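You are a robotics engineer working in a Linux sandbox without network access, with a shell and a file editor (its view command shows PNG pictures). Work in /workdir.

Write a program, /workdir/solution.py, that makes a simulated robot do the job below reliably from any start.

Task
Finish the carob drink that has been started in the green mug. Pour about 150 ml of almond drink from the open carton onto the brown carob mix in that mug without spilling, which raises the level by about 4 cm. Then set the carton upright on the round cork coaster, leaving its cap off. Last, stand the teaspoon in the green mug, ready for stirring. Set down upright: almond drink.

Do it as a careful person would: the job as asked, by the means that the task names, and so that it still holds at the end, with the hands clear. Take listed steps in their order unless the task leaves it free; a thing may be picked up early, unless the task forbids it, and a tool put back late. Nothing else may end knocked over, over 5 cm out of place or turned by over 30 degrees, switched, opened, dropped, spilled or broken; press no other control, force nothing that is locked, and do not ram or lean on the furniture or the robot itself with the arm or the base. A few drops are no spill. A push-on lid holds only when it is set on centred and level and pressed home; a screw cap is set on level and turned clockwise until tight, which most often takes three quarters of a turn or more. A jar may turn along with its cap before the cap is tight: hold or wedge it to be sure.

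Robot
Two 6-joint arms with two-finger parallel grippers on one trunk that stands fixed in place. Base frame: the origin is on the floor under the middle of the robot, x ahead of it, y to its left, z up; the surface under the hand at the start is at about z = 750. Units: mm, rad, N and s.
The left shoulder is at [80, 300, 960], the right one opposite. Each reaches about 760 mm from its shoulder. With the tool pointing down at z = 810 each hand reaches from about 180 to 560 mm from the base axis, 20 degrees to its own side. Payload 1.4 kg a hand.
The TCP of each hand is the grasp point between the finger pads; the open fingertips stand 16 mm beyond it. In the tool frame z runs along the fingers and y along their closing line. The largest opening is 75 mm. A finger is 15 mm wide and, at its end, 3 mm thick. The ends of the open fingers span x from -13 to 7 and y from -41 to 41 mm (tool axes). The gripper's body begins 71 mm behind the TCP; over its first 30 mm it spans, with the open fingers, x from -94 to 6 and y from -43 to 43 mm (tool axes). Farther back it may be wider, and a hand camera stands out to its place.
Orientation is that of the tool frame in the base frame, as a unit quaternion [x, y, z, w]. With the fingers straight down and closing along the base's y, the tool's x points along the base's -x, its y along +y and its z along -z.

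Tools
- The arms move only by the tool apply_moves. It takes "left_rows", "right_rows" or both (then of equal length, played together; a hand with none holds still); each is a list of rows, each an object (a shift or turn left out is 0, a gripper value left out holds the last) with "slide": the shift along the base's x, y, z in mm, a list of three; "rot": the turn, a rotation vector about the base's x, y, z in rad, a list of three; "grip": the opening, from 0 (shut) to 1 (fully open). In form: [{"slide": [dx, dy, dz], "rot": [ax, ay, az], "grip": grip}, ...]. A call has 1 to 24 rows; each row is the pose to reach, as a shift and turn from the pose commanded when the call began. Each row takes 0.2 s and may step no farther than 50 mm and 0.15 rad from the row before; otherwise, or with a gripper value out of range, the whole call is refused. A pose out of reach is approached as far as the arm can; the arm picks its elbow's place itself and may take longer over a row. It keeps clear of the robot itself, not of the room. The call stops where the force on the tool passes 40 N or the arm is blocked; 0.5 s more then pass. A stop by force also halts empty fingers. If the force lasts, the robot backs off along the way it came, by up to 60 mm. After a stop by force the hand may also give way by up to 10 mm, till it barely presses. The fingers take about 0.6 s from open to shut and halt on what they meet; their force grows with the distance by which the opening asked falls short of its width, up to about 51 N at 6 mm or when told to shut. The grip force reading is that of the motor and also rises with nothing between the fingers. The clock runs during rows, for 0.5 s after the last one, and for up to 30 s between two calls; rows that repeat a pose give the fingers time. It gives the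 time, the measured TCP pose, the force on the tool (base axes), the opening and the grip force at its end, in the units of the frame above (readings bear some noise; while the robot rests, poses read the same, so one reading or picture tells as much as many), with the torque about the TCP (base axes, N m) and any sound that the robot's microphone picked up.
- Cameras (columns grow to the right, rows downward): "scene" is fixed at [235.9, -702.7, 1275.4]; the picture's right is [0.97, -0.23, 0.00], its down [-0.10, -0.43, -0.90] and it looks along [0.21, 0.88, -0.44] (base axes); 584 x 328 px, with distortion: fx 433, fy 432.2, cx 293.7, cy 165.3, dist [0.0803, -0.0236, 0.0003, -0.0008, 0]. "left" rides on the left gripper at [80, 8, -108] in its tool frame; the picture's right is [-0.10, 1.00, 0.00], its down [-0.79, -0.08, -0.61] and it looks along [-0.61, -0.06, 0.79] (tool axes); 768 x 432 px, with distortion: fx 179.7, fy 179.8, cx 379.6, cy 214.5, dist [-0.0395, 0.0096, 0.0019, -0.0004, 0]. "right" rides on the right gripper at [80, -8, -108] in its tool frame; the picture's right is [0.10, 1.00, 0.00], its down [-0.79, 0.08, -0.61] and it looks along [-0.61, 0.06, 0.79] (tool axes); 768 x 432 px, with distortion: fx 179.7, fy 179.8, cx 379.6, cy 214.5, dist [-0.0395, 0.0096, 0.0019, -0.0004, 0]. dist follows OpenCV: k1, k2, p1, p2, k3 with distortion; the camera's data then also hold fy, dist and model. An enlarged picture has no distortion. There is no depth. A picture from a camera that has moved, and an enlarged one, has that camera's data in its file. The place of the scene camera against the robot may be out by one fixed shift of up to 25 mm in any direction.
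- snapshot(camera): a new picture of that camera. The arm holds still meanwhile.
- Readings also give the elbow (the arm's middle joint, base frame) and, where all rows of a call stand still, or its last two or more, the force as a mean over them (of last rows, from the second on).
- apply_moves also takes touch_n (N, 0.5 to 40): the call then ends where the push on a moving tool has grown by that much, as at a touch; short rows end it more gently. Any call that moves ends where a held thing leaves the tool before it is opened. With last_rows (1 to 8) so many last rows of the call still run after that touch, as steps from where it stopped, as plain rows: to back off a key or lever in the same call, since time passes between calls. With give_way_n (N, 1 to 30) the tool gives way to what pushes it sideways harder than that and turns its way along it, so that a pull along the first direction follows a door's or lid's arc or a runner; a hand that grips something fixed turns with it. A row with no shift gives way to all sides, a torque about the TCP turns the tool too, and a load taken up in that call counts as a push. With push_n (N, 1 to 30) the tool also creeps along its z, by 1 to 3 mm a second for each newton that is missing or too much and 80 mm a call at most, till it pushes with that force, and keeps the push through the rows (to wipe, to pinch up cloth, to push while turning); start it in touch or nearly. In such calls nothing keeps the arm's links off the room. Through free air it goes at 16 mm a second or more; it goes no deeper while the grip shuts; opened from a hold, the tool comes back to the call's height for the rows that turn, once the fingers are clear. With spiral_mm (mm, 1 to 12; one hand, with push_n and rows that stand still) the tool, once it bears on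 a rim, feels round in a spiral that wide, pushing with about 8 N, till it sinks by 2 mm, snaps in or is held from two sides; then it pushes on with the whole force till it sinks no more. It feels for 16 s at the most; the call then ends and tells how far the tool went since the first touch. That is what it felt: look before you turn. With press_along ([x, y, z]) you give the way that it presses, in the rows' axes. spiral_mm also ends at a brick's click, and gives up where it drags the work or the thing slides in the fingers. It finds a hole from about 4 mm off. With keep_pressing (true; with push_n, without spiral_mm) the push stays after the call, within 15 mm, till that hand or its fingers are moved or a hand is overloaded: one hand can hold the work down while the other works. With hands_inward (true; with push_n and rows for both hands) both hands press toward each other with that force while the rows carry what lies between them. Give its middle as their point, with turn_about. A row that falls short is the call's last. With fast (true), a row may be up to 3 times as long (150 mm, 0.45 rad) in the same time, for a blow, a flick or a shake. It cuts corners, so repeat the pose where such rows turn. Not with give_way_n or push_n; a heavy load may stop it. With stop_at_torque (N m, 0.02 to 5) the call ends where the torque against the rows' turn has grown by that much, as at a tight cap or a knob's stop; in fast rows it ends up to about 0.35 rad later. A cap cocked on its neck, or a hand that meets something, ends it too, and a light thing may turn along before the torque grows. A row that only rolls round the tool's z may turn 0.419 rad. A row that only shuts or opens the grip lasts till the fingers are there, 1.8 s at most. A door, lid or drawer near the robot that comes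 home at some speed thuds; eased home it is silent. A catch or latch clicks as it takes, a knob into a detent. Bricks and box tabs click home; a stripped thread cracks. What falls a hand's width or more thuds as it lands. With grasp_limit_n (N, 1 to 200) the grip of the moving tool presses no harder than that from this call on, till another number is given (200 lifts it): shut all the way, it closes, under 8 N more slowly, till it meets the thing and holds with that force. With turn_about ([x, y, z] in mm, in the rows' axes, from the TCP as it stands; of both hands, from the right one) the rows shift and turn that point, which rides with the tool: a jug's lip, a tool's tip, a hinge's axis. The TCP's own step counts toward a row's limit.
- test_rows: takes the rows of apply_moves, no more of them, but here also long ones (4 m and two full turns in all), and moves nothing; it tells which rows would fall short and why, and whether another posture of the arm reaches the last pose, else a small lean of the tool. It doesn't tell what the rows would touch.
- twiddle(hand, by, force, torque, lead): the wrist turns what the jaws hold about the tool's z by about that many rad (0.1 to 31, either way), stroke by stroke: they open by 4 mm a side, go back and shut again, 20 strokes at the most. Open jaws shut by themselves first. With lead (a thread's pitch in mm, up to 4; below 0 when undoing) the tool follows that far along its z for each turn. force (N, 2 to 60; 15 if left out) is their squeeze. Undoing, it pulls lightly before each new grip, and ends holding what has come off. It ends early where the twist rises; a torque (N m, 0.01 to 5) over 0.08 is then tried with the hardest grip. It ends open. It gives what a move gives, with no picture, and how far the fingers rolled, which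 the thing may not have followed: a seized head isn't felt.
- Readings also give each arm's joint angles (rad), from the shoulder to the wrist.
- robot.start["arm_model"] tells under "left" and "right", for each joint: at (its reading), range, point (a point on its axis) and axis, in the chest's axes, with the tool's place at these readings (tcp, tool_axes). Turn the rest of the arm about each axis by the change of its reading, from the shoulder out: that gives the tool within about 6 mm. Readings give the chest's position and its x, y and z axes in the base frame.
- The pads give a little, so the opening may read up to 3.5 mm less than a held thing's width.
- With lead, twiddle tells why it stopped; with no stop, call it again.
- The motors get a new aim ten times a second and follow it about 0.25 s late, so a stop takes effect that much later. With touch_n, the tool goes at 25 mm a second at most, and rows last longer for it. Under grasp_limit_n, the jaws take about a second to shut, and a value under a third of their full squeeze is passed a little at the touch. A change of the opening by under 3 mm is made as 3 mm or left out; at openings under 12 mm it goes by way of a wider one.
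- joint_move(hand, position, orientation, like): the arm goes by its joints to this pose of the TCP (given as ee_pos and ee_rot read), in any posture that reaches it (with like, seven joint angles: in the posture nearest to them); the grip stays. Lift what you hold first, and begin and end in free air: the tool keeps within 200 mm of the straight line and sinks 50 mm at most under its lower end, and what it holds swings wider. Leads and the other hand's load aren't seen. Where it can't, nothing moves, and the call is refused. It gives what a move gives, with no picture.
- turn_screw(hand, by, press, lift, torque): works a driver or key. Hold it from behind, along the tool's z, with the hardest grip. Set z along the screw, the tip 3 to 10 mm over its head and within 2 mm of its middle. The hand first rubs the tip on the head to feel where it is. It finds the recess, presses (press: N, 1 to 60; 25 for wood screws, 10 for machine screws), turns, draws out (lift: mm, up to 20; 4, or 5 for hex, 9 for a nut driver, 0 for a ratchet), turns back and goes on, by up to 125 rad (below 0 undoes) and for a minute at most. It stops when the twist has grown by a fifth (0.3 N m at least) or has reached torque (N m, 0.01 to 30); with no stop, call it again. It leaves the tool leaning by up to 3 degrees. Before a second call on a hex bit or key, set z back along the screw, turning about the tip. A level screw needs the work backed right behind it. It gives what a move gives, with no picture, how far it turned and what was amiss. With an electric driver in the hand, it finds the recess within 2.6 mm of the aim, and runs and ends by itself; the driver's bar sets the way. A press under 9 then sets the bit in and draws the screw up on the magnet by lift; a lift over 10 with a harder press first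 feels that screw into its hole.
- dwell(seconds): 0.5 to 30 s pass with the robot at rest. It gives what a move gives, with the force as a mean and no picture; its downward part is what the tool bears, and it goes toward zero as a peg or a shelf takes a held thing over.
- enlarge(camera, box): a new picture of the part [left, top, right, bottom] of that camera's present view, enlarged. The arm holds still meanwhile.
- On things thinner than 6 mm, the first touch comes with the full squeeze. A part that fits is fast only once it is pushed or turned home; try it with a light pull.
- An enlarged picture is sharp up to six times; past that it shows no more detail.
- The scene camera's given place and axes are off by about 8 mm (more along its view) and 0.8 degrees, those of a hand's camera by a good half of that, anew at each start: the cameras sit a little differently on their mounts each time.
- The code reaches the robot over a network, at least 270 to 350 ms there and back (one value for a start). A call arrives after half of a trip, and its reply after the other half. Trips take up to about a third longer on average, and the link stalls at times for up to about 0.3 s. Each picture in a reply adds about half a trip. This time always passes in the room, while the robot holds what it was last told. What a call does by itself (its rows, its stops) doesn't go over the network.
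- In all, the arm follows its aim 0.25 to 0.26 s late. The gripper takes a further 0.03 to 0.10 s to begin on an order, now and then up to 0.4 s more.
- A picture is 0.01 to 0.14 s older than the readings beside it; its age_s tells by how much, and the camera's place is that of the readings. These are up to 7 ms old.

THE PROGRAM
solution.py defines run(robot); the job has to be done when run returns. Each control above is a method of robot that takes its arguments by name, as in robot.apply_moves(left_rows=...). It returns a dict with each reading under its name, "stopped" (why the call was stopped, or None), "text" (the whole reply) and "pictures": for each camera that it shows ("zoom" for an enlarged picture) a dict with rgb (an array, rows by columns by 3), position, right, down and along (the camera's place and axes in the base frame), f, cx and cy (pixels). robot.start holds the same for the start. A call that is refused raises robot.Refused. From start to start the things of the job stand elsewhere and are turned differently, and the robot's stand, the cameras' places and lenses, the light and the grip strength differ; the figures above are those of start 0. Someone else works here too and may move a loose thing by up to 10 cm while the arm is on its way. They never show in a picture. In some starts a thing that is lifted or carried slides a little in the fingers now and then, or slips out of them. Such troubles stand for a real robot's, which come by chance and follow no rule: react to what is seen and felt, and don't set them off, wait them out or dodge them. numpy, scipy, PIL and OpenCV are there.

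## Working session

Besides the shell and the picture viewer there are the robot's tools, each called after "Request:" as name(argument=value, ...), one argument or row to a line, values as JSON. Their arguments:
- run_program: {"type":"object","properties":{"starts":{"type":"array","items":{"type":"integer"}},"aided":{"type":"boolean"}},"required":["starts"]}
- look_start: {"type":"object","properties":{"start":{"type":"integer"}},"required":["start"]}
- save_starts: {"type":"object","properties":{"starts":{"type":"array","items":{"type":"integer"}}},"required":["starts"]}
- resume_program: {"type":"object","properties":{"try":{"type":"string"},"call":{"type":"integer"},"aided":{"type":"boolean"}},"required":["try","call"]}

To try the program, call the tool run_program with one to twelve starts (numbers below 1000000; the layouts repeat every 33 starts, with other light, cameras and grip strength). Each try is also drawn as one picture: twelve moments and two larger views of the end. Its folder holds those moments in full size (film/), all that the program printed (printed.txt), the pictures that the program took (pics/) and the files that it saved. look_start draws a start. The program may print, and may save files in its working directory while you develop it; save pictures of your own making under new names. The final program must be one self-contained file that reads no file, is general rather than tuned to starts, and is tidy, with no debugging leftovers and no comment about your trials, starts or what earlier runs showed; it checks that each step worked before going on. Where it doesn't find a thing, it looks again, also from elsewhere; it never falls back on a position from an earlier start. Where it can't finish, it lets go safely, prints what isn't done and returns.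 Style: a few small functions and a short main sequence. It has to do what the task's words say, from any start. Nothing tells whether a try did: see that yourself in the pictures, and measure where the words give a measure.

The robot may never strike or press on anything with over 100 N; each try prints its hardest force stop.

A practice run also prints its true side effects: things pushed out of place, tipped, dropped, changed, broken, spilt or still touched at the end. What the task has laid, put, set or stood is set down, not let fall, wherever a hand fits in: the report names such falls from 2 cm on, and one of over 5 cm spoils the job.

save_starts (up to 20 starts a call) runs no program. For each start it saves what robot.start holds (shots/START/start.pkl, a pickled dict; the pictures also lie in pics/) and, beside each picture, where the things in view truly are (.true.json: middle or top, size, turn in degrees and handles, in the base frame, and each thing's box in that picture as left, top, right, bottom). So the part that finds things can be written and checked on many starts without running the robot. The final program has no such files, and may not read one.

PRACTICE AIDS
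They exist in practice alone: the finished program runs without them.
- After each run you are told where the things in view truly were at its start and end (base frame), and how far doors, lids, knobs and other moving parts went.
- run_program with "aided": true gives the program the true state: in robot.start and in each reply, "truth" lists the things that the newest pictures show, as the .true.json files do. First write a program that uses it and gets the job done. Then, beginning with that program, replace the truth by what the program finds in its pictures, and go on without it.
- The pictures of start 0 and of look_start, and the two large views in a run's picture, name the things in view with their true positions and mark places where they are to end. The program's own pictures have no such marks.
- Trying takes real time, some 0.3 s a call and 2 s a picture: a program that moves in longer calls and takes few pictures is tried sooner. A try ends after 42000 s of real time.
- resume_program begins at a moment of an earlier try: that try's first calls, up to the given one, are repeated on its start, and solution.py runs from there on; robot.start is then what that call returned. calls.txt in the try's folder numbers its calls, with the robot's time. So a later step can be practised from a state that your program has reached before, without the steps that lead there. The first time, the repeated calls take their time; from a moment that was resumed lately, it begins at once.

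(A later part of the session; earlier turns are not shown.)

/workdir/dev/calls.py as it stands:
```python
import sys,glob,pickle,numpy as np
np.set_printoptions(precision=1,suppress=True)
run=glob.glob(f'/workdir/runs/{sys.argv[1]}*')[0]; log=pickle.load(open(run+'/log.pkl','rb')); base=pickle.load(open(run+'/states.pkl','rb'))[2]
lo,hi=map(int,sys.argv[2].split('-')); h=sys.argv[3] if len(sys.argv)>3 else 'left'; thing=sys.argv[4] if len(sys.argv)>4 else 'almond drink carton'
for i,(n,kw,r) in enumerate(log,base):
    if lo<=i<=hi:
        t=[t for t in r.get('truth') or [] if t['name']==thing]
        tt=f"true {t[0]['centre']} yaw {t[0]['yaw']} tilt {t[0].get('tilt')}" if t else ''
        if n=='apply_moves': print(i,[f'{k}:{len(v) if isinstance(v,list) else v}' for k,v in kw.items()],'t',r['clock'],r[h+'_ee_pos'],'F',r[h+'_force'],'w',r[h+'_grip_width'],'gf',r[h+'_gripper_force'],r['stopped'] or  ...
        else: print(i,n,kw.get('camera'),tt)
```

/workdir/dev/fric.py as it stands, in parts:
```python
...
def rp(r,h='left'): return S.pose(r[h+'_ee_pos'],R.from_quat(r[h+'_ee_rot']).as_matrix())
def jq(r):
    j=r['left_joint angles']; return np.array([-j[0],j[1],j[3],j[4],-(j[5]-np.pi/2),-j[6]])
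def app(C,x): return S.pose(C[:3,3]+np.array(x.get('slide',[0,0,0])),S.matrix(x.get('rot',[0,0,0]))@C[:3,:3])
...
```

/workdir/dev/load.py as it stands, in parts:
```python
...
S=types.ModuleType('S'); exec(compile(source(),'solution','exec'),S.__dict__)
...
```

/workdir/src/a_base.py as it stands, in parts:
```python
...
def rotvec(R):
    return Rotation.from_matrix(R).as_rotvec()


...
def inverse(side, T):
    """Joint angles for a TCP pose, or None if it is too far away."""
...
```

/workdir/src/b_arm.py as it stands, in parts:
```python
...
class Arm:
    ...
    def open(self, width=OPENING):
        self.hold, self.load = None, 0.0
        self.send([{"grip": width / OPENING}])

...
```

```bash
cd /workdir/dev; cat fric.py | head -40; cut -c1-150 ../runs/027_start57/trace.txt | sed -n 1,90p | grep -v -E "matching|stream_width 0.0"; python3 calls.py 027_start57 50-100
```

```text
import sys,glob,pickle; sys.path.insert(0,'/workdir/dev')
from load import *
from scipy.spatial.transform import Rotation as R
np.set_printoptions(precision=3,suppress=True,linewidth=200)
def rp(r,h='left'): return S.pose(r[h+'_ee_pos'],R.from_quat(r[h+'_ee_rot']).as_matrix())
def jq(r):
    j=r['left_joint angles']; return np.array([-j[0],j[1],j[3],j[4],-(j[5]-np.pi/2),-j[6]])
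def app(C,x): return S.pose(C[:3,3]+np.array(x.get('slide',[0,0,0])),S.matrix(x.get('rot',[0,0,0]))@C[:3,:3])
def data(run):
    log=pickle.load(open(run+'/log.pkl','rb')); C=rp(log[0][2]); out=[]; last=log[0][2]; lost=False
    a=S.Arm.__new__(S.Arm); a.side=1; a.load_point=S.place(np.linalg.inv(S.carton_grip(0.31)),S.CARTON_MIDDLE)
    for i,(n,kw,r) in enumerate(log):
        if n!='apply_moves' or 'left_rows' not in kw: continue
        Cs=[C]+[app(C,x) for x in kw['left_rows']]; C=Cs[-1]; M=rp(r); qs=[S.inverse(1,c) for c in Cs]
        lost|=bool(r['stopped']) or any(q is None for q in qs) or np.linalg.norm((C-M)[:3,3])>100 or (r['left_grip_width']>70 and np.linalg.norm(S.rotvec(C[:3,:3]@M[:3,:3].T))>0.1)
        if not lost:
            q=jq(r); back=qs[max(len(qs)-4,0)]
            out.append(dict(i=i,dev=qs[-1]-q,dir=qs[-1]-back,moved=q-jq(last),lev=a.levers(q),held=50<r['left_grip_width']<65 and r['left_force'][2]<-1.5 and np.linalg.norm((C-M)[:3,3])>25,q=q,F=r['left_force']))
        if lost and r['left_grip_width']>70: C=M; lost=False
        last=r
    return out
if __name__=='__main__':
  for run in sorted(glob.glob('runs/016_*'))+['runs/014_start0','runs/014_start4']:
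    D=data(run); E=[d for d in D if not d['held'] and np.abs(d['dev']).max()<0.05]; H=[d for d in D if d['held']]
    s=''
    for j in range(6):
        p=[d['dev'][j] for d in E if d['dir'][j]>0.03]; m=[d['dev'][j] for d in E if d['dir'][j]<-0.03]; s+=f' {np.median(p)-np.median(m):.3f}' if p and m else '   -  '
    print(run,'empty band',s)
    for j in (1,2,3,4,5):
        up=[round(d['dev'][j]/(S.SOFTNESS[j]*d['lev'][j]),1).item() for d in H if d['dir'][j]*np.sign(d['lev'][j])>0.015 and d['moved'][j]*np.sign(d['lev'][j])>0.005 and abs(d['lev'][j])>60]
        dn=[round(d['dev'][j]/(S.SOFTNESS[j]*d['lev'][j]),1).item() for d in H if d['dir'][j]*np.sign(d['lev'][j])<-0.015 and d['moved'][j]*np.sign(d['lev'][j])<-0.005 and abs(d['lev'][j])>60]
        if up or dn: print('   joint',j,'up',up[:8],'down',dn[:8],'unit',np.median([abs(S.SOFTNESS[j]*d['lev'][j]) for d in H]).round(4))
[0] > survey t=0.0
[28] survey [('coaster', 'err [-5.  4.]'), ('mug', 'err [-3.  4.]'), ('carton', 'err [-0.  4.] 0deg'), True, True]
[28] > pour_drink t=52.2
[28] > take_carton t=52.2
[31] sight left carton [448. 142.] err [1. 3.] 0deg
[39] grasp_carton True pitch 70 hold-grip [0. 0. 4.] w 58.8
[44] sight left carton [451. 145.] err [-0.  4.] 0deg
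[52] grasp_carton True pitch 18 hold-grip [ 0.  0. -0.] w 58.4
[56] slid_hold [0. 0. 0.] 0.0deg
[56] check_carton tilt 0.5 load 9.7 w 58.4 | true-est own [-3. -3. -4.] tilt 0
[57] drink_level 23.1 t=108.1 err [-3.  1.] tilt 0.5 load 9.7 w 58.4 | true-est own [-3. -3. -4.] tilt 0
[57] read_level True 23.1 goal 63.1
[58] carry off [ 1. -1. -0.] tilt 0.5 load 9.7 w 58.4 | true-est own [-2. -2. -6.] tilt 1
[59] slid_hold [0. 0. 0.] -0.0deg
[59] check_carton tilt 0.5 load 9.7 w 58.4 | true-est own [-2. -2. -6.] tilt 1
[62] slid_hold [0. 0. 0.] -0.1deg
[62] check_carton tilt 46.0 load 9.7 w 58.6 | true-est own [ 1. -4. -3.] tilt 47
[64] drink_level 22.6 t=125.0 err [-3.  0.] tilt 50.6 load 9.9 w 58.6 | true-est own [ 0. -4. -3.] tilt 51
[66] drink_level 23.0 t=126.8 err [-3.  0.] tilt 55.0 load 10.2 w 58.6 | true-est own [ 0. -3. -3.] tilt 56
[68] drink_level 22.7 t=128.6 err [-3.  0.] tilt 59.4 load 9.4 w 58.6 | true-est own [ 1. -5. -3.] tilt 60
[70] drink_level 22.6 t=130.4 err [-3.  0.] tilt 64.3 load 9.9 w 58.8 | true-est own [ 1. -5. -2.] tilt 65
[72] drink_level 22.9 t=132.2 err [-3.  0.] tilt 68.6 load 9.8 w 58.8 | true-est own [ 0. -5. -3.] tilt 69
[74] drink_level 22.3 t=134.0 err [-3.  0.] tilt 72.8 load 9.8 w 58.8 | true-est own [ 1. -4. -0.] tilt 73
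[76] drink_level 25.6 t=135.9 err [-3.  0.] tilt 77.8 load 10.3 w 58.8 | true-est own [ 1. -4. -0.] tilt 78
[78] stream_width 3.75
[78] drink_level 32.5 t=137.7 err [-3. -0.] tilt 81.9 load 9.4 w 58.8 | true-est own [ 1. -5. -1.] tilt 83
[79] stream_width 4.0
[79] drink_level None t=137.7 err [-3. -0.] tilt 81.9 load 9.4 w 58.8 | true-est own [ 1. -5. -1.] tilt 83
[80] stream_width 3.75
[80] drink_level None t=137.7 err [-3. -0.] tilt 81.9 load 9.4 w 58.8 | true-est own [ 1. -5. -1.] tilt 83
[81] stream_width 4.75
[81] drink_level None t=137.7 err [-3. -0.] tilt 81.9 load 9.4 w 58.8 | true-est own [ 1. -5. -1.] tilt 83
[82] stream_width 3.75
[82] drink_level None t=137.7 err [-3. -0.] tilt 81.9 load 9.4 w 58.8 | true-est own [ 1. -5. -1.] tilt 83
[83] stream_width 2.875
[83] drink_level None t=137.7 err [-3. -0.] tilt 81.9 load 9.4 w 58.8 | true-est own [ 1. -5. -1.] tilt 83
[84] stream_width 3.25
[84] drink_level None t=137.7 err [-3. -0.] tilt 81.9 load 9.4 w 58.8 | true-est own [ 1. -5. -1.] tilt 83
[87] drink_level 44.1 t=147.5 err [-3. -0.] tilt 1.5 load 8.6 w 58.4 | true-est own [-2. -1. -6.] tilt 1
[87] read_level True 44.1 goal 63.1
[89] slid_hold [0. 0. 0.] 0.0deg
[89] check_carton tilt 1.6 load 8.6 w 58.4 | true-est own [-2. -1. -6.] tilt 1
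[90] drink_level 44.1 t=147.5 err [-2. -1.] tilt 1.6 load 8.6 w 58.4 | true-est own [-2. -1. -6.] tilt 1
[90] read_level True 44.1 goal 63.1
[91] !! stopped stopped in row 3 (left hand): the arm was blocked; the commanded pose is now the measured one
[91] carry raised the left arm was stopped: stopped in row 3 (left hand): the arm was blocked; the commanded pose is now the measured one
[91] pour_drink raised the left arm was stopped: stopped in row 3 (left hand): the arm was blocked; the commanded pose is now the measured one
[91] > let_go t=152.5
[94] set_down [611. 117.] aim [607. 120.]
[98] > pour_drink t=168.0
[98] > take_carton t=168.0
[101] sight left carton NONE
[103] sight left carton NONE
[105] sight left carton NONE
[107] sight left carton NONE
[109] sight left carton NONE
[111] sight left carton NONE
[113] sight left carton NONE
[115] sight left carton NONE
[117] sight left carton NONE
[119] sight left carton NONE
[121] sight left carton NONE
[123] sight left carton NONE
[125] sight left carton NONE
[127] sight left carton NONE
[130] sight left carton NONE
[132] sight left carton NONE
[134] sight left carton NONE
[136] sight left carton NONE
[138] sight left carton NONE
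[140] sight left carton NONE
[142] sight left carton NONE
[142] take_carton raised the carton was not found
[142] pour_drink raised the carton was not found
[142] > let_go t=
[146] > pour_drink t=238.7
[146] > take_carton t=238.7
[149] sight left carton NONE
[151] sight left carton NONE
50 ['left_rows:1'] t 102.2 [443.7, 136.2, 869.0] F [0.5, -0.2, 2.6] w 74.4 gf 0.0  true [451.0, 141.0, 851.0] yaw 15.0 tilt 0
51 ['left_rows:1', 'grasp_limit_n:24'] t 104.0 [443.6, 137.2, 868.7] F [-0.5, -0.7, 0.5] w 58.4 gf 22.1  true [451.0, 141.0, 852.0] yaw 15.0 tilt 0
52 enlarge left true [451.0, 141.0, 852.0] yaw 15.0 tilt 0
53 ['left_rows:6'] t 106.6 [440.7, 138.9, 879.4] F [-0.4, 1.2, -9.8] w 58.4 gf 22.3  true [447.0, 143.0, 860.0] yaw 15.0 tilt 2
54 ['left_rows:3'] t 108.1 [443.8, 137.0, 908.6] F [-0.8, 0.3, -6.6] w 58.4 gf 22.8  true [451.0, 141.0, 890.0] yaw 15.0 tilt 0
55 ['right_rows:17'] t 112.5 [443.5, 137.1, 908.2] F [-0.6, -0.9, -5.5] w 58.4 gf 21.6  true [450.0, 141.0, 889.0] yaw 15.0 tilt 0
56 enlarge left true [450.0, 141.0, 889.0] yaw 15.0 tilt 0
57 enlarge right true [450.0, 141.0, 889.0] yaw 15.0 tilt 0
58 ['left_rows:13'] t 117.5 [619.1, 120.7, 903.9] F [-1.4, 0.1, -8.9] w 58.4 gf 21.7  true [626.0, 114.0, 880.0] yaw -35.0 tilt 1
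59 enlarge left true [626.0, 114.0, 880.0] yaw -35.0 tilt 1
60 enlarge right true [626.0, 114.0, 880.0] yaw -35.0 tilt 1
61 ['left_rows:16'] t 122.9 [596.9, 40.9, 906.4] F [1.7, -2.0, -6.0] w 58.6 gf 23.1  true [608.0, 49.0, 888.0] yaw -29.0 tilt 47
62 enlarge left true [608.0, 49.0, 888.0] yaw -29.0 tilt 47
63 ['left_rows:2'] t 125.0 [597.1, 45.9, 898.9] F [2.5, -0.7, -4.1] w 58.6 gf 23.0  true [608.0, 55.0, 882.0] yaw -28.0 tilt 51
64 enlarge right true [608.0, 55.0, 882.0] yaw -28.0 tilt 51
65 ['left_rows:2'] t 126.8 [597.3, 47.3, 890.6] F [2.1, -1.0, -5.3] w 58.6 gf 23.2  true [609.0, 58.0, 875.0] yaw -27.0 tilt 56
66 enlarge right true [609.0, 58.0, 875.0] yaw -27.0 tilt 56
67 ['left_rows:2'] t 128.6 [600.8, 47.7, 895.0] F [2.9, -1.8, -5.8] w 58.6 gf 22.8  true [613.0, 58.0, 880.0] yaw -26.0 tilt 60
68 enlarge right true [613.0, 58.0, 880.0] yaw -26.0 tilt 60
69 ['left_rows:2'] t 130.4 [598.2, 53.4, 883.1] F [3.2, -1.2, -7.1] w 58.8 gf 22.4  true [610.0, 65.0, 870.0] yaw -24.0 tilt 65
70 enlarge right true [610.0, 65.0, 870.0] yaw -24.0 tilt 65
71 ['left_rows:2'] t 132.2 [600.9, 52.3, 885.8] F [3.9, -1.8, -6.7] w 58.8 gf 22.6  true [613.0, 65.0, 874.0] yaw -23.0 tilt 69
72 enlarge right true [613.0, 65.0, 873.0] yaw -23.0 tilt 69
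73 ['left_rows:2'] t 134.0 [601.4, 55.9, 887.6] F [2.0, -1.4, -8.8] w 58.8 gf 23.0  true [614.0, 67.0, 877.0] yaw -22.0 tilt 73
74 enlarge right true [614.0, 67.0, 877.0] yaw -22.0 tilt 73
75 ['left_rows:2'] t 135.9 [598.2, 53.6, 884.9] F [-0.6, 0.4, -7.3] w 58.8 gf 23.0  true [611.0, 66.0, 876.0] yaw -20.0 tilt 78
76 enlarge right true [611.0, 66.0, 876.0] yaw -20.0 tilt 78
77 ['left_rows:2'] t 137.7 [602.3, 55.0, 896.8] F [2.2, -1.1, -6.0] w 58.8 gf 22.9  true [615.0, 68.0, 889.0] yaw -19.0 tilt 83
78 enlarge right true [615.0, 68.0, 889.0] yaw -19.0 tilt 83
79 enlarge right true [615.0, 68.0, 889.0] yaw -19.0 tilt 83
80 enlarge right true [615.0, 68.0, 889.0] yaw -19.0 tilt 83
81 enlarge right true [615.0, 68.0, 889.0] yaw -19.0 tilt 83
82 enlarge right true [615.0, 68.0, 889.0] yaw -19.0 tilt 83
83 enlarge right true [615.0, 68.0, 889.0] yaw -19.0 tilt 83
84 enlarge right true [615.0, 68.0, 889.0] yaw -19.0 tilt 83
85 ['left_rows:19'] t 146.2 [619.8, 117.3, 909.9] F [-0.7, -0.5, -3.7] w 58.4 gf 21.9  true [627.0, 111.0, 888.0] yaw -35.0 tilt 1
86 ['left_rows:2'] t 147.5 [619.7, 117.4, 910.0] F [0.3, -0.4, -4.9] w 58.4 gf 21.9  true [627.0, 111.0, 887.0] yaw -35.0 tilt 1
87 enlarge right true [627.0, 111.0, 887.0] yaw -35.0 tilt 1
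88 ['right_rows:1'] t 149.3 [619.6, 117.4, 909.7] F [0.1, 0.1, -4.3] w 58.4 gf 22.2  true [627.0, 111.0, 887.0] yaw -35.0 tilt 1
89 enlarge left true [627.0, 111.0, 887.0] yaw -35.0 tilt 1
90 enlarge right true [627.0, 111.0, 887.0] yaw -35.0 tilt 1
91 ['left_rows:3'] t 152.5 [608.5, 123.7, 878.8] F [-0.6, 0.0, -1.3] w 58.4 gf 22.2 stopped in row 3 (left hand): the arm was blocked; the commanded pose is now the measured one true [614.0, 119.0, 859.0] yaw -34.0 tilt 4
92 ['left_rows:7'] t 154.8 [599.6, 124.0, 875.7] F [-1.7, -0.1, 2.1] w 58.4 gf 22.3  true [607.0, 119.0, 858.0] yaw -34.0 tilt 1
93 ['left_rows:1'] t 155.8 [599.9, 124.9, 875.5] F [-0.5, -0.2, 1.9] w 74.6 gf 0.3  true [612.0, 124.0, 857.0] yaw -34.0 tilt 3
94 ['left_rows:5'] t 157.7 [596.1, 127.1, 976.5] F [-3.0, 0.2, -2.8] w 74.4 gf 0.0  true [641.0, 168.0, 849.0] yaw -32.0 tilt 32
95 ['left_rows:14'] t 161.3 [339.6, 413.6, 1175.4] F [2.8, 1.5, 3.1] w 74.4 gf 0.0  true [661.0, 187.0, 842.0] yaw -34.0 tilt 42
96 ['right_rows:1'] t 162.6 [339.2, 414.4, 1175.5] F [0.4, -0.2, -2.3] w 74.4 gf 0.0  true [661.0, 187.0, 842.0] yaw -34.0 tilt 42
97 ['right_rows:1'] t 163.6 [339.2, 414.4, 1175.6] F [-1.0, -1.0, -2.2] w 74.4 gf 0.0  true [661.0, 187.0, 842.0] yaw -34.0 tilt 42
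98 ['right_rows:17'] t 168.0 [339.2, 414.4, 1175.8] F [0.9, -1.0, -1.5] w 74.4 gf 0.1  true [661.0, 187.0, 842.0] yaw -34.0 tilt 42
99 ['right_rows:1'] t 169.0 [339.2, 414.4, 1175.8] F [0.6, -0.7, -1.8] w 74.4 gf 0.1  true [661.0, 187.0, 842.0] yaw -34.0 tilt 42
100 ['left_rows:11'] t 172.1 [530.1, 132.9, 1095.4] F [5.4, -1.9, 2.4] w 74.4 gf 0.0  true [661.0, 187.0, 842.0] yaw -34.0 tilt 42
```

View /workdir/runs/027_start57/film.png

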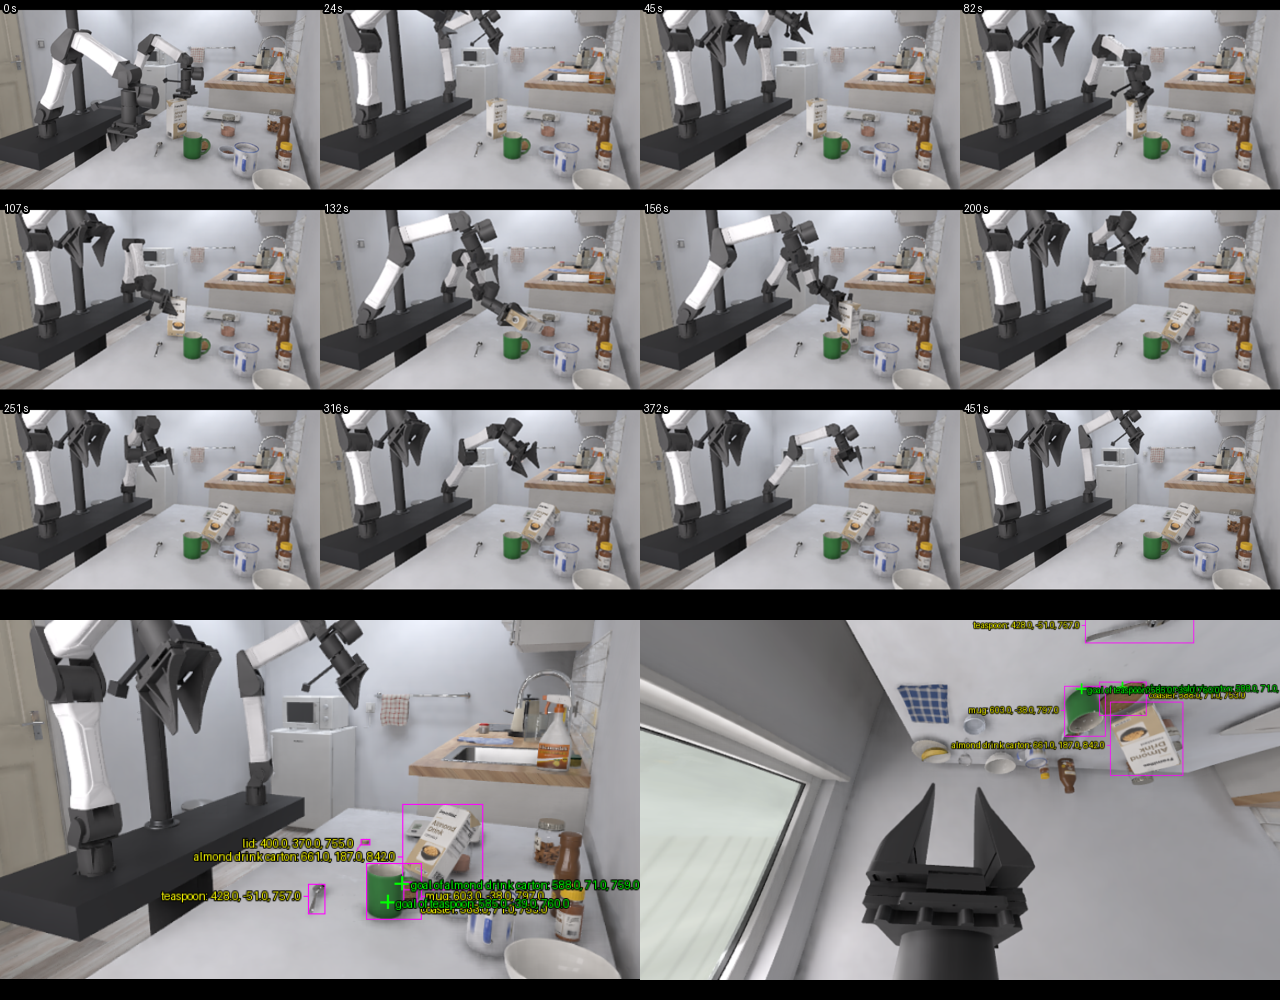

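```bash
cd /workdir/dev; cat > dev_rot.py <<'EOF'
import sys; sys.path.insert(0,'/workdir/dev')
from fric import *
np.set_printoptions(precision=2,suppress=True,linewidth=200)
run=glob.glob(f'/workdir/runs/{sys.argv[1]}*')[0]; lo,hi=map(int,sys.argv[2].split('-'))
log=pickle.load(open(run+'/log.pkl','rb')); marks=pickle.load(open(run+'/states.pkl','rb'))[1]; C=rp(log[0][2]); prev=C
for i,(n,kw,r) in enumerate(log):
    if n!='apply_moves' or 'left_rows' not in kw: continue
    Cs=[app(C,x) for x in kw['left_rows']]; M=rp(r); d=lambda A,B:(np.linalg.norm(S.rotvec(A[:3,:3]@B[:3,:3].T)),np.linalg.norm((A-B)[:3,3]))
    if lo<=i<=hi:
        q=S.inverse(1,Cs[-1]); ld=marks[i]['arms']['left']['load']
        print(i,len(Cs),f'load {ld:.1f} end rot %.3f pos %.0f'%d(Cs[-1],M),'first rows vs start',[f'%.2f/%.0f'%d(c,prev) for c in Cs[:3]],'last two vs end',[f'%.2f/%.0f'%d(c,M) for c in Cs[-2:]],q is not None and q-jq(r),'BLOCKED' if r['stopped'] else '')
    C=M if r['stopped'] else Cs[-1]; prev=M
EOF
python3 dev_rot.py 027_start57 51-93; python3 dev_rot.py 027_start67 44-135 | grep -v "load 0.0"
```

```text
51 1 load 0.0 end rot 0.009 pos 3 first rows vs start ['0.01/4'] last two vs end ['0.01/3'] [0.   0.01 0.   0.   0.01 0.  ] 
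53 6 load 8.4 end rot 0.180 pos 47 first rows vs start ['0.02/5', '0.06/13', '0.09/21'] last two vs end ['0.23/69', '0.18/47'] [ 0.   -0.04 -0.03 -0.11 -0.04  0.  ] 
54 3 load 10.6 end rot 0.178 pos 44 first rows vs start ['0.27/88', '0.29/101', '0.21/72'] last two vs end ['0.25/73', '0.18/44'] [-0.   -0.02 -0.03 -0.13 -0.04  0.  ] 
58 13 load 9.7 end rot 0.234 pos 75 first rows vs start ['0.28/83', '0.32/98', '0.37/113'] last two vs end ['0.28/96', '0.23/75'] [ 0.   -0.04 -0.03 -0.16  0.02  0.  ] 
61 16 load 9.7 end rot 0.207 pos 70 first rows vs start ['0.28/100', '0.33/126', '0.35/129'] last two vs end ['0.21/72', '0.21/70'] [-0.   -0.04 -0.03 -0.14 -0.03  0.04] 
63 2 load 9.7 end rot 0.210 pos 71 first rows vs start ['0.26/76', '0.21/63'] last two vs end ['0.26/83', '0.21/71'] [-0.   -0.04 -0.03 -0.14 -0.04  0.04] 
65 2 load 9.9 end rot 0.211 pos 72 first rows vs start ['0.28/82', '0.22/64'] last two vs end ['0.27/90', '0.21/72'] [-0.   -0.04 -0.03 -0.15 -0.04  0.05] 
67 2 load 10.2 end rot 0.190 pos 65 first rows vs start ['0.31/102', '0.22/70'] last two vs end ['0.28/97', '0.19/65'] [-0.   -0.04 -0.02 -0.14 -0.04  0.05] 
69 2 load 9.4 end rot 0.193 pos 67 first rows vs start ['0.23/65', '0.19/54'] last two vs end ['0.24/78', '0.19/67'] [-0.   -0.04 -0.03 -0.13 -0.04  0.05] 
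71 2 load 9.9 end rot 0.190 pos 65 first rows vs start ['0.29/97', '0.21/68'] last two vs end ['0.28/94', '0.19/65'] [-0.   -0.04 -0.03 -0.13 -0.05  0.05] 
73 2 load 9.8 end rot 0.179 pos 61 first rows vs start ['0.24/74', '0.20/63'] last two vs end ['0.22/72', '0.18/61'] [-0.   -0.04 -0.03 -0.13 -0.05  0.05] 
75 2 load 9.8 end rot 0.183 pos 64 first rows vs start ['0.26/87', '0.19/61'] last two vs end ['0.26/91', '0.18/64'] [-0.   -0.04 -0.03 -0.13 -0.05  0.05] 
77 2 load 10.3 end rot 0.167 pos 58 first rows vs start ['0.28/97', '0.20/70'] last two vs end ['0.25/85', '0.17/58'] [-0.   -0.04 -0.02 -0.12 -0.05  0.05] 
85 19 load 9.4 end rot 0.208 pos 67 first rows vs start ['0.24/72', '0.32/74', '0.42/81'] last two vs end ['0.27/81', '0.21/67'] [ 0.   -0.04 -0.03 -0.14  0.02 -0.  ] 
86 2 load 9.4 end rot 0.207 pos 66 first rows vs start ['0.27/80', '0.21/66'] last two vs end ['0.27/80', '0.21/66'] [ 0.01 -0.03 -0.03 -0.14  0.02 -0.  ] 
91 3 load 8.6 end rot 0.299 pos 93 first rows vs start ['0.23/82', '0.22/79', '0.18/60'] last two vs end ['0.34/112', '0.30/93'] [ 0.   -0.05 -0.04 -0.21  0.02  0.  ] BLOCKED
92 7 load 0.0 end rot 0.100 pos 34 first rows vs start ['0.11/12', '0.09/18', '0.06/25'] last two vs end ['0.09/30', '0.10/34'] [ 0.    0.02  0.01  0.06 -0.01  0.01] 
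93 1 load 0.0 end rot 0.100 pos 34 first rows vs start ['0.10/34'] last two vs end ['0.10/34'] [-0.    0.02  0.01  0.06 -0.01 -0.  ] 
45 6 load 8.4 end rot 0.097 pos 32 first rows vs start ['0.02/3', '0.04/7', '0.06/13'] last two vs end ['0.12/45', '0.10/32'] [ 0.   -0.03 -0.02  0.02 -0.09  0.  ] 
46 3 load 11.2 end rot 0.039 pos 7 first rows vs start ['0.13/61', '0.14/73', '0.10/55'] last two vs end ['0.05/23', '0.04/7'] [ 0.   -0.    0.01  0.02 -0.04 -0.01] 
49 6 load 2.6 end rot 0.101 pos 40 first rows vs start ['0.04/8', '0.04/17', '0.05/26'] last two vs end ['0.10/40', '0.10/40'] [ 0.01  0.06  0.02 -0.07  0.1  -0.02] 
63 6 load 8.4 end rot 0.124 pos 32 first rows vs start ['0.05/1', '0.07/6', '0.09/12'] last two vs end ['0.14/46', '0.12/32'] [-0.01 -0.01 -0.04  0.08 -0.12 -0.06] 
64 3 load 11.0 end rot 0.127 pos 30 first rows vs start ['0.15/62', '0.15/75', '0.12/56'] last two vs end ['0.15/48', '0.13/30'] [-0.01 -0.01 -0.03  0.06 -0.13 -0.04] 
68 19 load 10.0 end rot 0.376 pos 101 first rows vs start ['0.15/42', '0.18/45', '0.22/48'] last two vs end ['0.49/137', '0.38/101'] [-0.   -0.04 -0.02 -0.32 -0.01  0.04] BLOCKED
87 6 load 8.4 end rot 0.090 pos 27 first rows vs start ['0.10/30', '0.06/18', '0.02/7'] last two vs end ['0.15/53', '0.09/27'] [ 0.   -0.05  0.01 -0.05  0.   -0.01] 
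88 3 load 9.8 end rot 0.217 pos 62 first rows vs start ['0.18/71', '0.19/86', '0.12/55'] last two vs end ['0.29/93', '0.22/62'] [ 0.   -0.06 -0.01 -0.15  0.   -0.  ] BLOCKED
107 6 load 8.4 end rot 0.090 pos 26 first rows vs start ['0.10/28', '0.06/17', '0.02/6'] last two vs end ['0.15/49', '0.09/26'] [-0.   -0.05  0.01 -0.05 -0.   -0.01] 
108 3 load 9.6 end rot 0.228 pos 63 first rows vs start ['0.17/66', '0.19/80', '0.12/51'] last two vs end ['0.30/92', '0.23/63'] [-0.   -0.07 -0.01 -0.15 -0.   -0.  ] BLOCKED
127 6 load 8.4 end rot 0.061 pos 18 first rows vs start ['0.11/30', '0.07/19', '0.03/8'] last two vs end ['0.12/43', '0.06/18'] [-0.   -0.02 -0.01 -0.03 -0.01 -0.  ] 
128 3 load 8.8 end rot 0.056 pos 18 first rows vs start ['0.13/54', '0.14/64', '0.08/37'] last two vs end ['0.12/45', '0.06/18'] [-0.01 -0.03 -0.01 -0.02 -0.01 -0.01] 
132 8 load 8.6 end rot 0.103 pos 17 first rows vs start ['0.16/59', '0.19/70', '0.24/81'] last two vs end ['0.13/35', '0.10/17'] [-0.02 -0.03  0.   -0.02 -0.04  0.07] 
135 14 load 8.5 end rot 0.150 pos 12 first rows vs start ['0.18/35', '0.25/58', '0.30/62'] last two vs end ['0.18/28', '0.15/12'] [-0.05  0.03 -0.03 -0.03 -0.19 -0.04] 
```

```bash
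cd /workdir/dev; python3 calls.py 027_start67 44-130 | grep -v -E "right_rows|enlarge" | cut -c1-215 | sed 's/; the commanded pose is now the measured one//; s/stopped in//'; sed -n 1,45p ../runs/027_start67/trace.txt | cut -c1-140 | grep -v matching
```

```text
45 ['left_rows:6'] t 100.7 [447.5, 264.9, 884.8] F [-1.0, 1.3, -8.4] w 58.5 gf 22.6  true [455.0, 282.0, 860.0] yaw 74.0 tilt 0
46 ['left_rows:3'] t 102.7 [460.3, 266.1, 934.0] F [3.4, -3.8, 0.7] w 59.7 gf 22.0  true [467.0, 275.0, 852.0] yaw 73.0 tilt 0
49 ['left_rows:6'] t 109.5 [467.1, 280.5, 929.1] F [-3.8, -1.6, 11.9] w 58.5 gf 21.3  true [470.0, 285.0, 854.0] yaw 70.0 tilt 5
50 ['left_rows:8'] t 112.0 [474.3, 287.8, 911.1] F [-3.9, -0.9, 20.6] w 58.5 gf 20.7  true [474.0, 288.0, 855.0] yaw 72.0 tilt 8
51 ['left_rows:1'] t 113.2 [473.0, 279.9, 888.5] F [0.8, -4.0, 0.5] w 75.0 gf 0.0  row 1 (left hand): the force on the tool passed its limit at 42 N (the readings are from after the stop); the commanded po
53 ['left_rows:15'] t 120.4 [453.9, 317.5, 1112.5] F [-3.8, -0.2, -5.3] w 75.0 gf 0.1  true [466.0, 280.0, 851.0] yaw 65.0 tilt 0
55 ['left_rows:14'] t 124.7 [453.3, 262.6, 1007.5] F [-0.9, 1.8, 0.2] w 75.0 gf 0.0  true [466.0, 280.0, 851.0] yaw 65.0 tilt 0
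56 ['left_rows:1'] t 125.8 [456.5, 260.8, 979.1] F [0.5, -1.3, 1.0] w 75.0 gf 0.0  true [466.0, 280.0, 851.0] yaw 65.0 tilt 0
58 ['left_rows:1'] t 127.8 [454.7, 261.3, 967.3] F [0.3, 1.4, 3.1] w 75.0 gf 0.1  true [466.0, 280.0, 851.0] yaw 65.0 tilt 0
59 ['left_rows:5'] t 129.7 [457.0, 258.7, 881.5] F [0.0, 0.0, 2.5] w 75.0 gf 0.0  true [466.0, 280.0, 851.0] yaw 65.0 tilt 0
60 ['left_rows:1'] t 130.8 [456.9, 259.9, 872.7] F [0.4, -1.1, 1.9] w 75.0 gf 0.1  true [466.0, 280.0, 851.0] yaw 65.0 tilt 0
61 ['left_rows:1', 'grasp_limit_n:24'] t 132.6 [454.9, 260.9, 871.8] F [0.1, -0.9, 0.8] w 58.5 gf 21.0  true [466.0, 280.0, 851.0] yaw 65.0 tilt 0
63 ['left_rows:6'] t 135.3 [454.9, 261.9, 883.4] F [2.5, -3.6, -7.4] w 58.5 gf 20.6  true [467.0, 280.0, 860.0] yaw 64.0 tilt 0
64 ['left_rows:3'] t 136.8 [454.9, 260.5, 910.6] F [2.3, -2.4, -5.4] w 58.5 gf 20.2  true [467.0, 278.0, 888.0] yaw 64.0 tilt 1
68 ['left_rows:19'] t 147.0 [466.0, 175.9, 890.1] F [1.9, -1.4, -0.1] w 58.5 gf 23.8  row 19 (left hand): the arm was blocked true [478.0, 177.0, 855.0] yaw -13.
69 ['left_rows:8'] t 149.6 [448.7, 181.4, 884.2] F [-1.2, -2.2, -4.6] w 58.5 gf 24.7  true [466.0, 182.0, 852.0] yaw -14.0 tilt 0
70 ['left_rows:1'] t 150.8 [448.6, 181.2, 884.3] F [1.4, -1.0, -2.1] w 75.0 gf 0.1  true [466.0, 182.0, 851.0] yaw -14.0 tilt 0
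71 ['left_rows:5'] t 152.7 [447.2, 182.8, 1009.0] F [-0.1, 0.4, -4.6] w 75.0 gf 0.1  true [466.0, 182.0, 851.0] yaw -14.0 tilt 0
72 ['left_rows:10'] t 155.8 [336.5, 413.8, 1177.0] F [1.5, -0.7, 0.0] w 75.0 gf 0.0  true [466.0, 182.0, 851.0] yaw -14.0 tilt 0
77 ['left_rows:8'] t 165.0 [424.5, 183.7, 1112.7] F [-4.7, 2.7, -5.7] w 75.0 gf 0.1  true [466.0, 182.0, 851.0] yaw -14.0 tilt 0
79 ['left_rows:7'] t 167.9 [453.8, 176.3, 1014.1] F [3.2, -0.9, 2.6] w 75.0 gf 0.1  true [466.0, 182.0, 851.0] yaw -14.0 tilt 0
80 ['left_rows:1'] t 169.0 [447.7, 179.5, 995.4] F [0.2, -0.3, 2.3] w 75.0 gf 0.0  true [466.0, 182.0, 851.0] yaw -14.0 tilt 0
82 ['left_rows:1'] t 170.9 [447.9, 180.3, 977.5] F [1.1, -1.6, 1.8] w 75.0 gf 0.0  true [466.0, 182.0, 851.0] yaw -14.0 tilt 0
83 ['left_rows:5'] t 173.1 [450.9, 179.9, 896.1] F [-1.9, -0.2, 1.9] w 75.0 gf 0.0  true [466.0, 182.0, 851.0] yaw -14.0 tilt 0
84 ['left_rows:1'] t 174.1 [449.8, 179.6, 883.2] F [1.1, 0.1, -1.9] w 75.0 gf 0.1  true [466.0, 182.0, 851.0] yaw -14.0 tilt 0
85 ['left_rows:1', 'grasp_limit_n:24'] t 176.0 [450.3, 180.7, 883.0] F [-3.3, 0.4, 1.5] w 58.5 gf 21.8  true [466.0, 182.0, 852.0] yaw -14.0 tilt 0
87 ['left_rows:6'] t 178.6 [448.6, 181.9, 894.4] F [3.2, -1.2, -7.3] w 58.5 gf 21.7  true [462.0, 184.0, 859.0] yaw -13.0 tilt 2
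88 ['left_rows:3'] t 180.7 [434.3, 186.1, 889.9] F [0.9, -0.5, -3.3] w 58.5 gf 21.2  row 3 (left hand): the arm was blocked true [445.0, 188.0, 855.0] yaw -14.0 
89 ['left_rows:7'] t 182.9 [419.8, 190.2, 884.7] F [2.0, -2.0, -0.7] w 58.5 gf 21.4  true [434.0, 192.0, 852.0] yaw -14.0 tilt 0
90 ['left_rows:1'] t 184.2 [419.9, 190.2, 884.9] F [0.9, -1.1, 0.0] w 75.0 gf 0.1  true [435.0, 191.0, 851.0] yaw -14.0 tilt 0
91 ['left_rows:5'] t 186.0 [418.6, 191.0, 1010.0] F [0.5, 0.5, -4.5] w 75.0 gf 0.0  true [435.0, 191.0, 851.0] yaw -14.0 tilt 0
92 ['left_rows:9'] t 188.8 [335.6, 415.6, 1172.8] F [-4.3, -3.0, -8.0] w 75.0 gf 0.1  true [435.0, 191.0, 851.0] yaw -14.0 tilt 0
97 ['left_rows:7'] t 195.5 [399.5, 190.9, 1117.9] F [-1.1, 1.1, 0.3] w 75.0 gf 0.1  true [435.0, 191.0, 851.0] yaw -14.0 tilt 0
99 ['left_rows:7'] t 198.4 [420.6, 188.1, 1013.6] F [3.5, -0.2, 2.7] w 75.0 gf 0.0  true [435.0, 191.0, 851.0] yaw -14.0 tilt 0
100 ['left_rows:1'] t 199.5 [417.3, 190.6, 994.1] F [-0.7, 0.4, 2.9] w 75.0 gf 0.1  true [435.0, 191.0, 851.0] yaw -14.0 tilt 0
102 ['left_rows:1'] t 201.5 [417.5, 189.9, 979.8] F [-1.7, 1.2, 1.5] w 75.0 gf 0.0  true [435.0, 191.0, 851.0] yaw -14.0 tilt 0
103 ['left_rows:5'] t 203.3 [420.9, 189.9, 894.4] F [-1.9, -1.8, 5.2] w 75.0 gf 0.1  true [435.0, 191.0, 851.0] yaw -14.0 tilt 0
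104 ['left_rows:1'] t 204.4 [419.0, 189.2, 882.8] F [-0.9, -0.3, 2.8] w 75.0 gf 0.1  true [435.0, 191.0, 851.0] yaw -14.0 tilt 0
105 ['left_rows:1', 'grasp_limit_n:24'] t 206.2 [418.7, 188.9, 881.3] F [1.5, 0.0, 0.7] w 58.5 gf 21.3  true [435.0, 191.0, 852.0] yaw -14.0 tilt 0
107 ['left_rows:6'] t 208.9 [417.3, 190.5, 894.9] F [2.7, -1.5, -11.8] w 58.5 gf 21.2  true [431.0, 192.0, 861.0] yaw -14.0 tilt 2
108 ['left_rows:3'] t 211.0 [401.4, 195.3, 886.3] F [1.4, -0.2, -3.4] w 58.5 gf 21.3  row 3 (left hand): the arm was blocked true [413.0, 198.0, 855.0] yaw -13.0
109 ['left_rows:8'] t 213.5 [384.5, 199.9, 880.5] F [1.6, -1.1, 1.9] w 58.5 gf 20.9  true [400.0, 202.0, 852.0] yaw -13.0 tilt 0
110 ['left_rows:1'] t 214.7 [384.8, 199.9, 881.7] F [-0.5, 0.0, 0.7] w 74.4 gf 0.0  true [400.0, 202.0, 851.0] yaw -13.0 tilt 0
111 ['left_rows:6'] t 216.8 [383.3, 201.1, 1011.7] F [1.5, 0.6, -3.9] w 74.4 gf 0.2  true [400.0, 202.0, 851.0] yaw -13.0 tilt 0
112 ['left_rows:9'] t 219.4 [334.4, 415.7, 1173.3] F [-3.9, -2.8, -7.9] w 74.4 gf 0.0  true [400.0, 202.0, 851.0] yaw -13.0 tilt 0
117 ['left_rows:7'] t 226.2 [367.6, 199.2, 1115.3] F [4.3, -2.4, 5.7] w 74.4 gf 0.0  true [400.0, 202.0, 851.0] yaw -13.0 tilt 0
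119 ['left_rows:6'] t 228.9 [380.0, 200.5, 1013.8] F [3.4, -1.8, 2.4] w 74.4 gf 0.0  true [400.0, 202.0, 851.0] yaw -13.0 tilt 0
120 ['left_rows:1'] t 229.9 [380.0, 200.5, 993.4] F [0.0, -0.8, 2.8] w 74.4 gf 0.1  true [400.0, 202.0, 851.0] yaw -13.0 tilt 0
122 ['left_rows:1'] t 232.0 [380.2, 201.0, 978.2] F [0.1, -2.4, 2.6] w 74.4 gf 0.1  true [400.0, 202.0, 851.0] yaw -13.0 tilt 0
123 ['left_rows:4'] t 233.8 [384.5, 200.4, 899.0] F [-0.3, -0.9, -0.9] w 74.4 gf 0.0  true [400.0, 202.0, 851.0] yaw -13.0 tilt 0
124 ['left_rows:1'] t 234.9 [382.0, 201.2, 885.9] F [-1.1, -1.5, 2.8] w 74.4 gf 0.1  true [400.0, 202.0, 851.0] yaw -13.0 tilt 0
125 ['left_rows:1', 'grasp_limit_n:24'] t 236.7 [381.4, 200.4, 885.4] F [0.5, 0.5, -0.6] w 58.5 gf 21.4  true [400.0, 202.0, 852.0] yaw -13.0 tilt 0
127 ['left_rows:6'] t 239.5 [381.1, 202.1, 903.5] F [0.3, -0.7, -8.3] w 58.5 gf 21.7  true [397.0, 202.0, 867.0] yaw -14.0 tilt 1
128 ['left_rows:3'] t 241.0 [381.2, 201.2, 922.7] F [0.3, -0.9, -3.5] w 58.5 gf 21.8  true [397.0, 201.0, 883.0] yaw -13.0 tilt 0
[0] > survey t=0.0
[28] survey [('coaster', 'err [-4.  1.]'), ('mug', 'err [-2.  1.]'), ('carton', 'err [2. 2.] -0deg'), True, True]
[28] > pour_drink t=53.0
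[28] > take_carton t=53.0
[31] sight left carton [460. 283.] err [2. 2.] 0deg
[34] grasp_carton False pitch 30 
[36] sight left carton [460. 284.] err [2. 3.] 0deg
[44] grasp_carton True pitch 30 hold-grip [ 2. -0. -2.] w 58.8
[48] slid_hold False
[48] check_carton raised the carton has slid in the fingers
[48] pour_drink raised the carton has slid in the fingers
[48] > let_go t=
[51] !! stopped stopped in row 1 (left hand): the force on the tool passed its limit at 42 N (the readings are from after the stop); the com
[51] set_down raised the left arm was stopped: stopped in row 1 (left hand): the force on the tool passed its limit at 42 N (the readings ar
[51] let_go raised the left arm was stopped: stopped in row 1 (left hand): the force on the tool passed its limit at 42 N (the readings are 
[51] > pour_drink t=113.2
[51] > take_carton t=113.2
[54] sight left carton [468. 283.] err [2. 3.] -0deg
[62] grasp_carton True pitch 18 hold-grip [0. 0. 0.] w 58.5
[66] slid_hold [0. 0. 0.] -0.3deg
[66] check_carton tilt 0.6 load 10.0 w 58.5 | true-est own [-3. -3. -2.] tilt 1
[67] drink_level 23.5 t=136.8 err [-2.  1.] tilt 0.6 load 10.0 w 58.5 | true-est own [-3. -3. -2.] tilt 1
[67] read_level True 23.5 goal 63.5
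[68] !! stopped stopped in row 19 (left hand): the arm was blocked; the commanded pose is now the measured one
[68] carry raised the left arm was stopped: stopped in row 19 (left hand): the arm was blocked; the commanded pose is now the measured one
[68] pour_drink raised the left arm was stopped: stopped in row 19 (left hand): the arm was blocked; the commanded pose is now the measured 
[68] > let_go t=147.0
[71] set_down [467. 185.] aim [467. 186.]
[75] > pour_drink t=161.4
[75] > take_carton t=161.4
[78] sight left carton [468. 183.] err [2. 1.] -0deg
[86] grasp_carton True pitch 18 hold-grip [-0.  0. -1.] w 58.5
[88] !! stopped stopped in row 3 (left hand): the arm was blocked; the commanded pose is now the measured one
[88] take_carton raised the left arm was stopped: stopped in row 3 (left hand): the arm was blocked; the commanded pose is now the measured 
[88] pour_drink raised the left arm was stopped: stopped in row 3 (left hand): the arm was blocked; the commanded pose is now the measured o
[88] > let_go t=180.7
[91] set_down [439. 195.] aim [438. 195.]
[95] > pour_drink t=192.1
[95] > take_carton t=192.1
[98] sight left carton [438. 194.] err [3. 3.] 0deg
[106] grasp_carton True pitch 18 hold-grip [-1. -0. -3.] w 58.5
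[108] !! stopped stopped in row 3 (left hand): the arm was blocked; the commanded pose is now the measured one
[108] take_carton raised the left arm was stopped: stopped in row 3 (left hand): the arm was blocked; the commanded pose is now the measured
```

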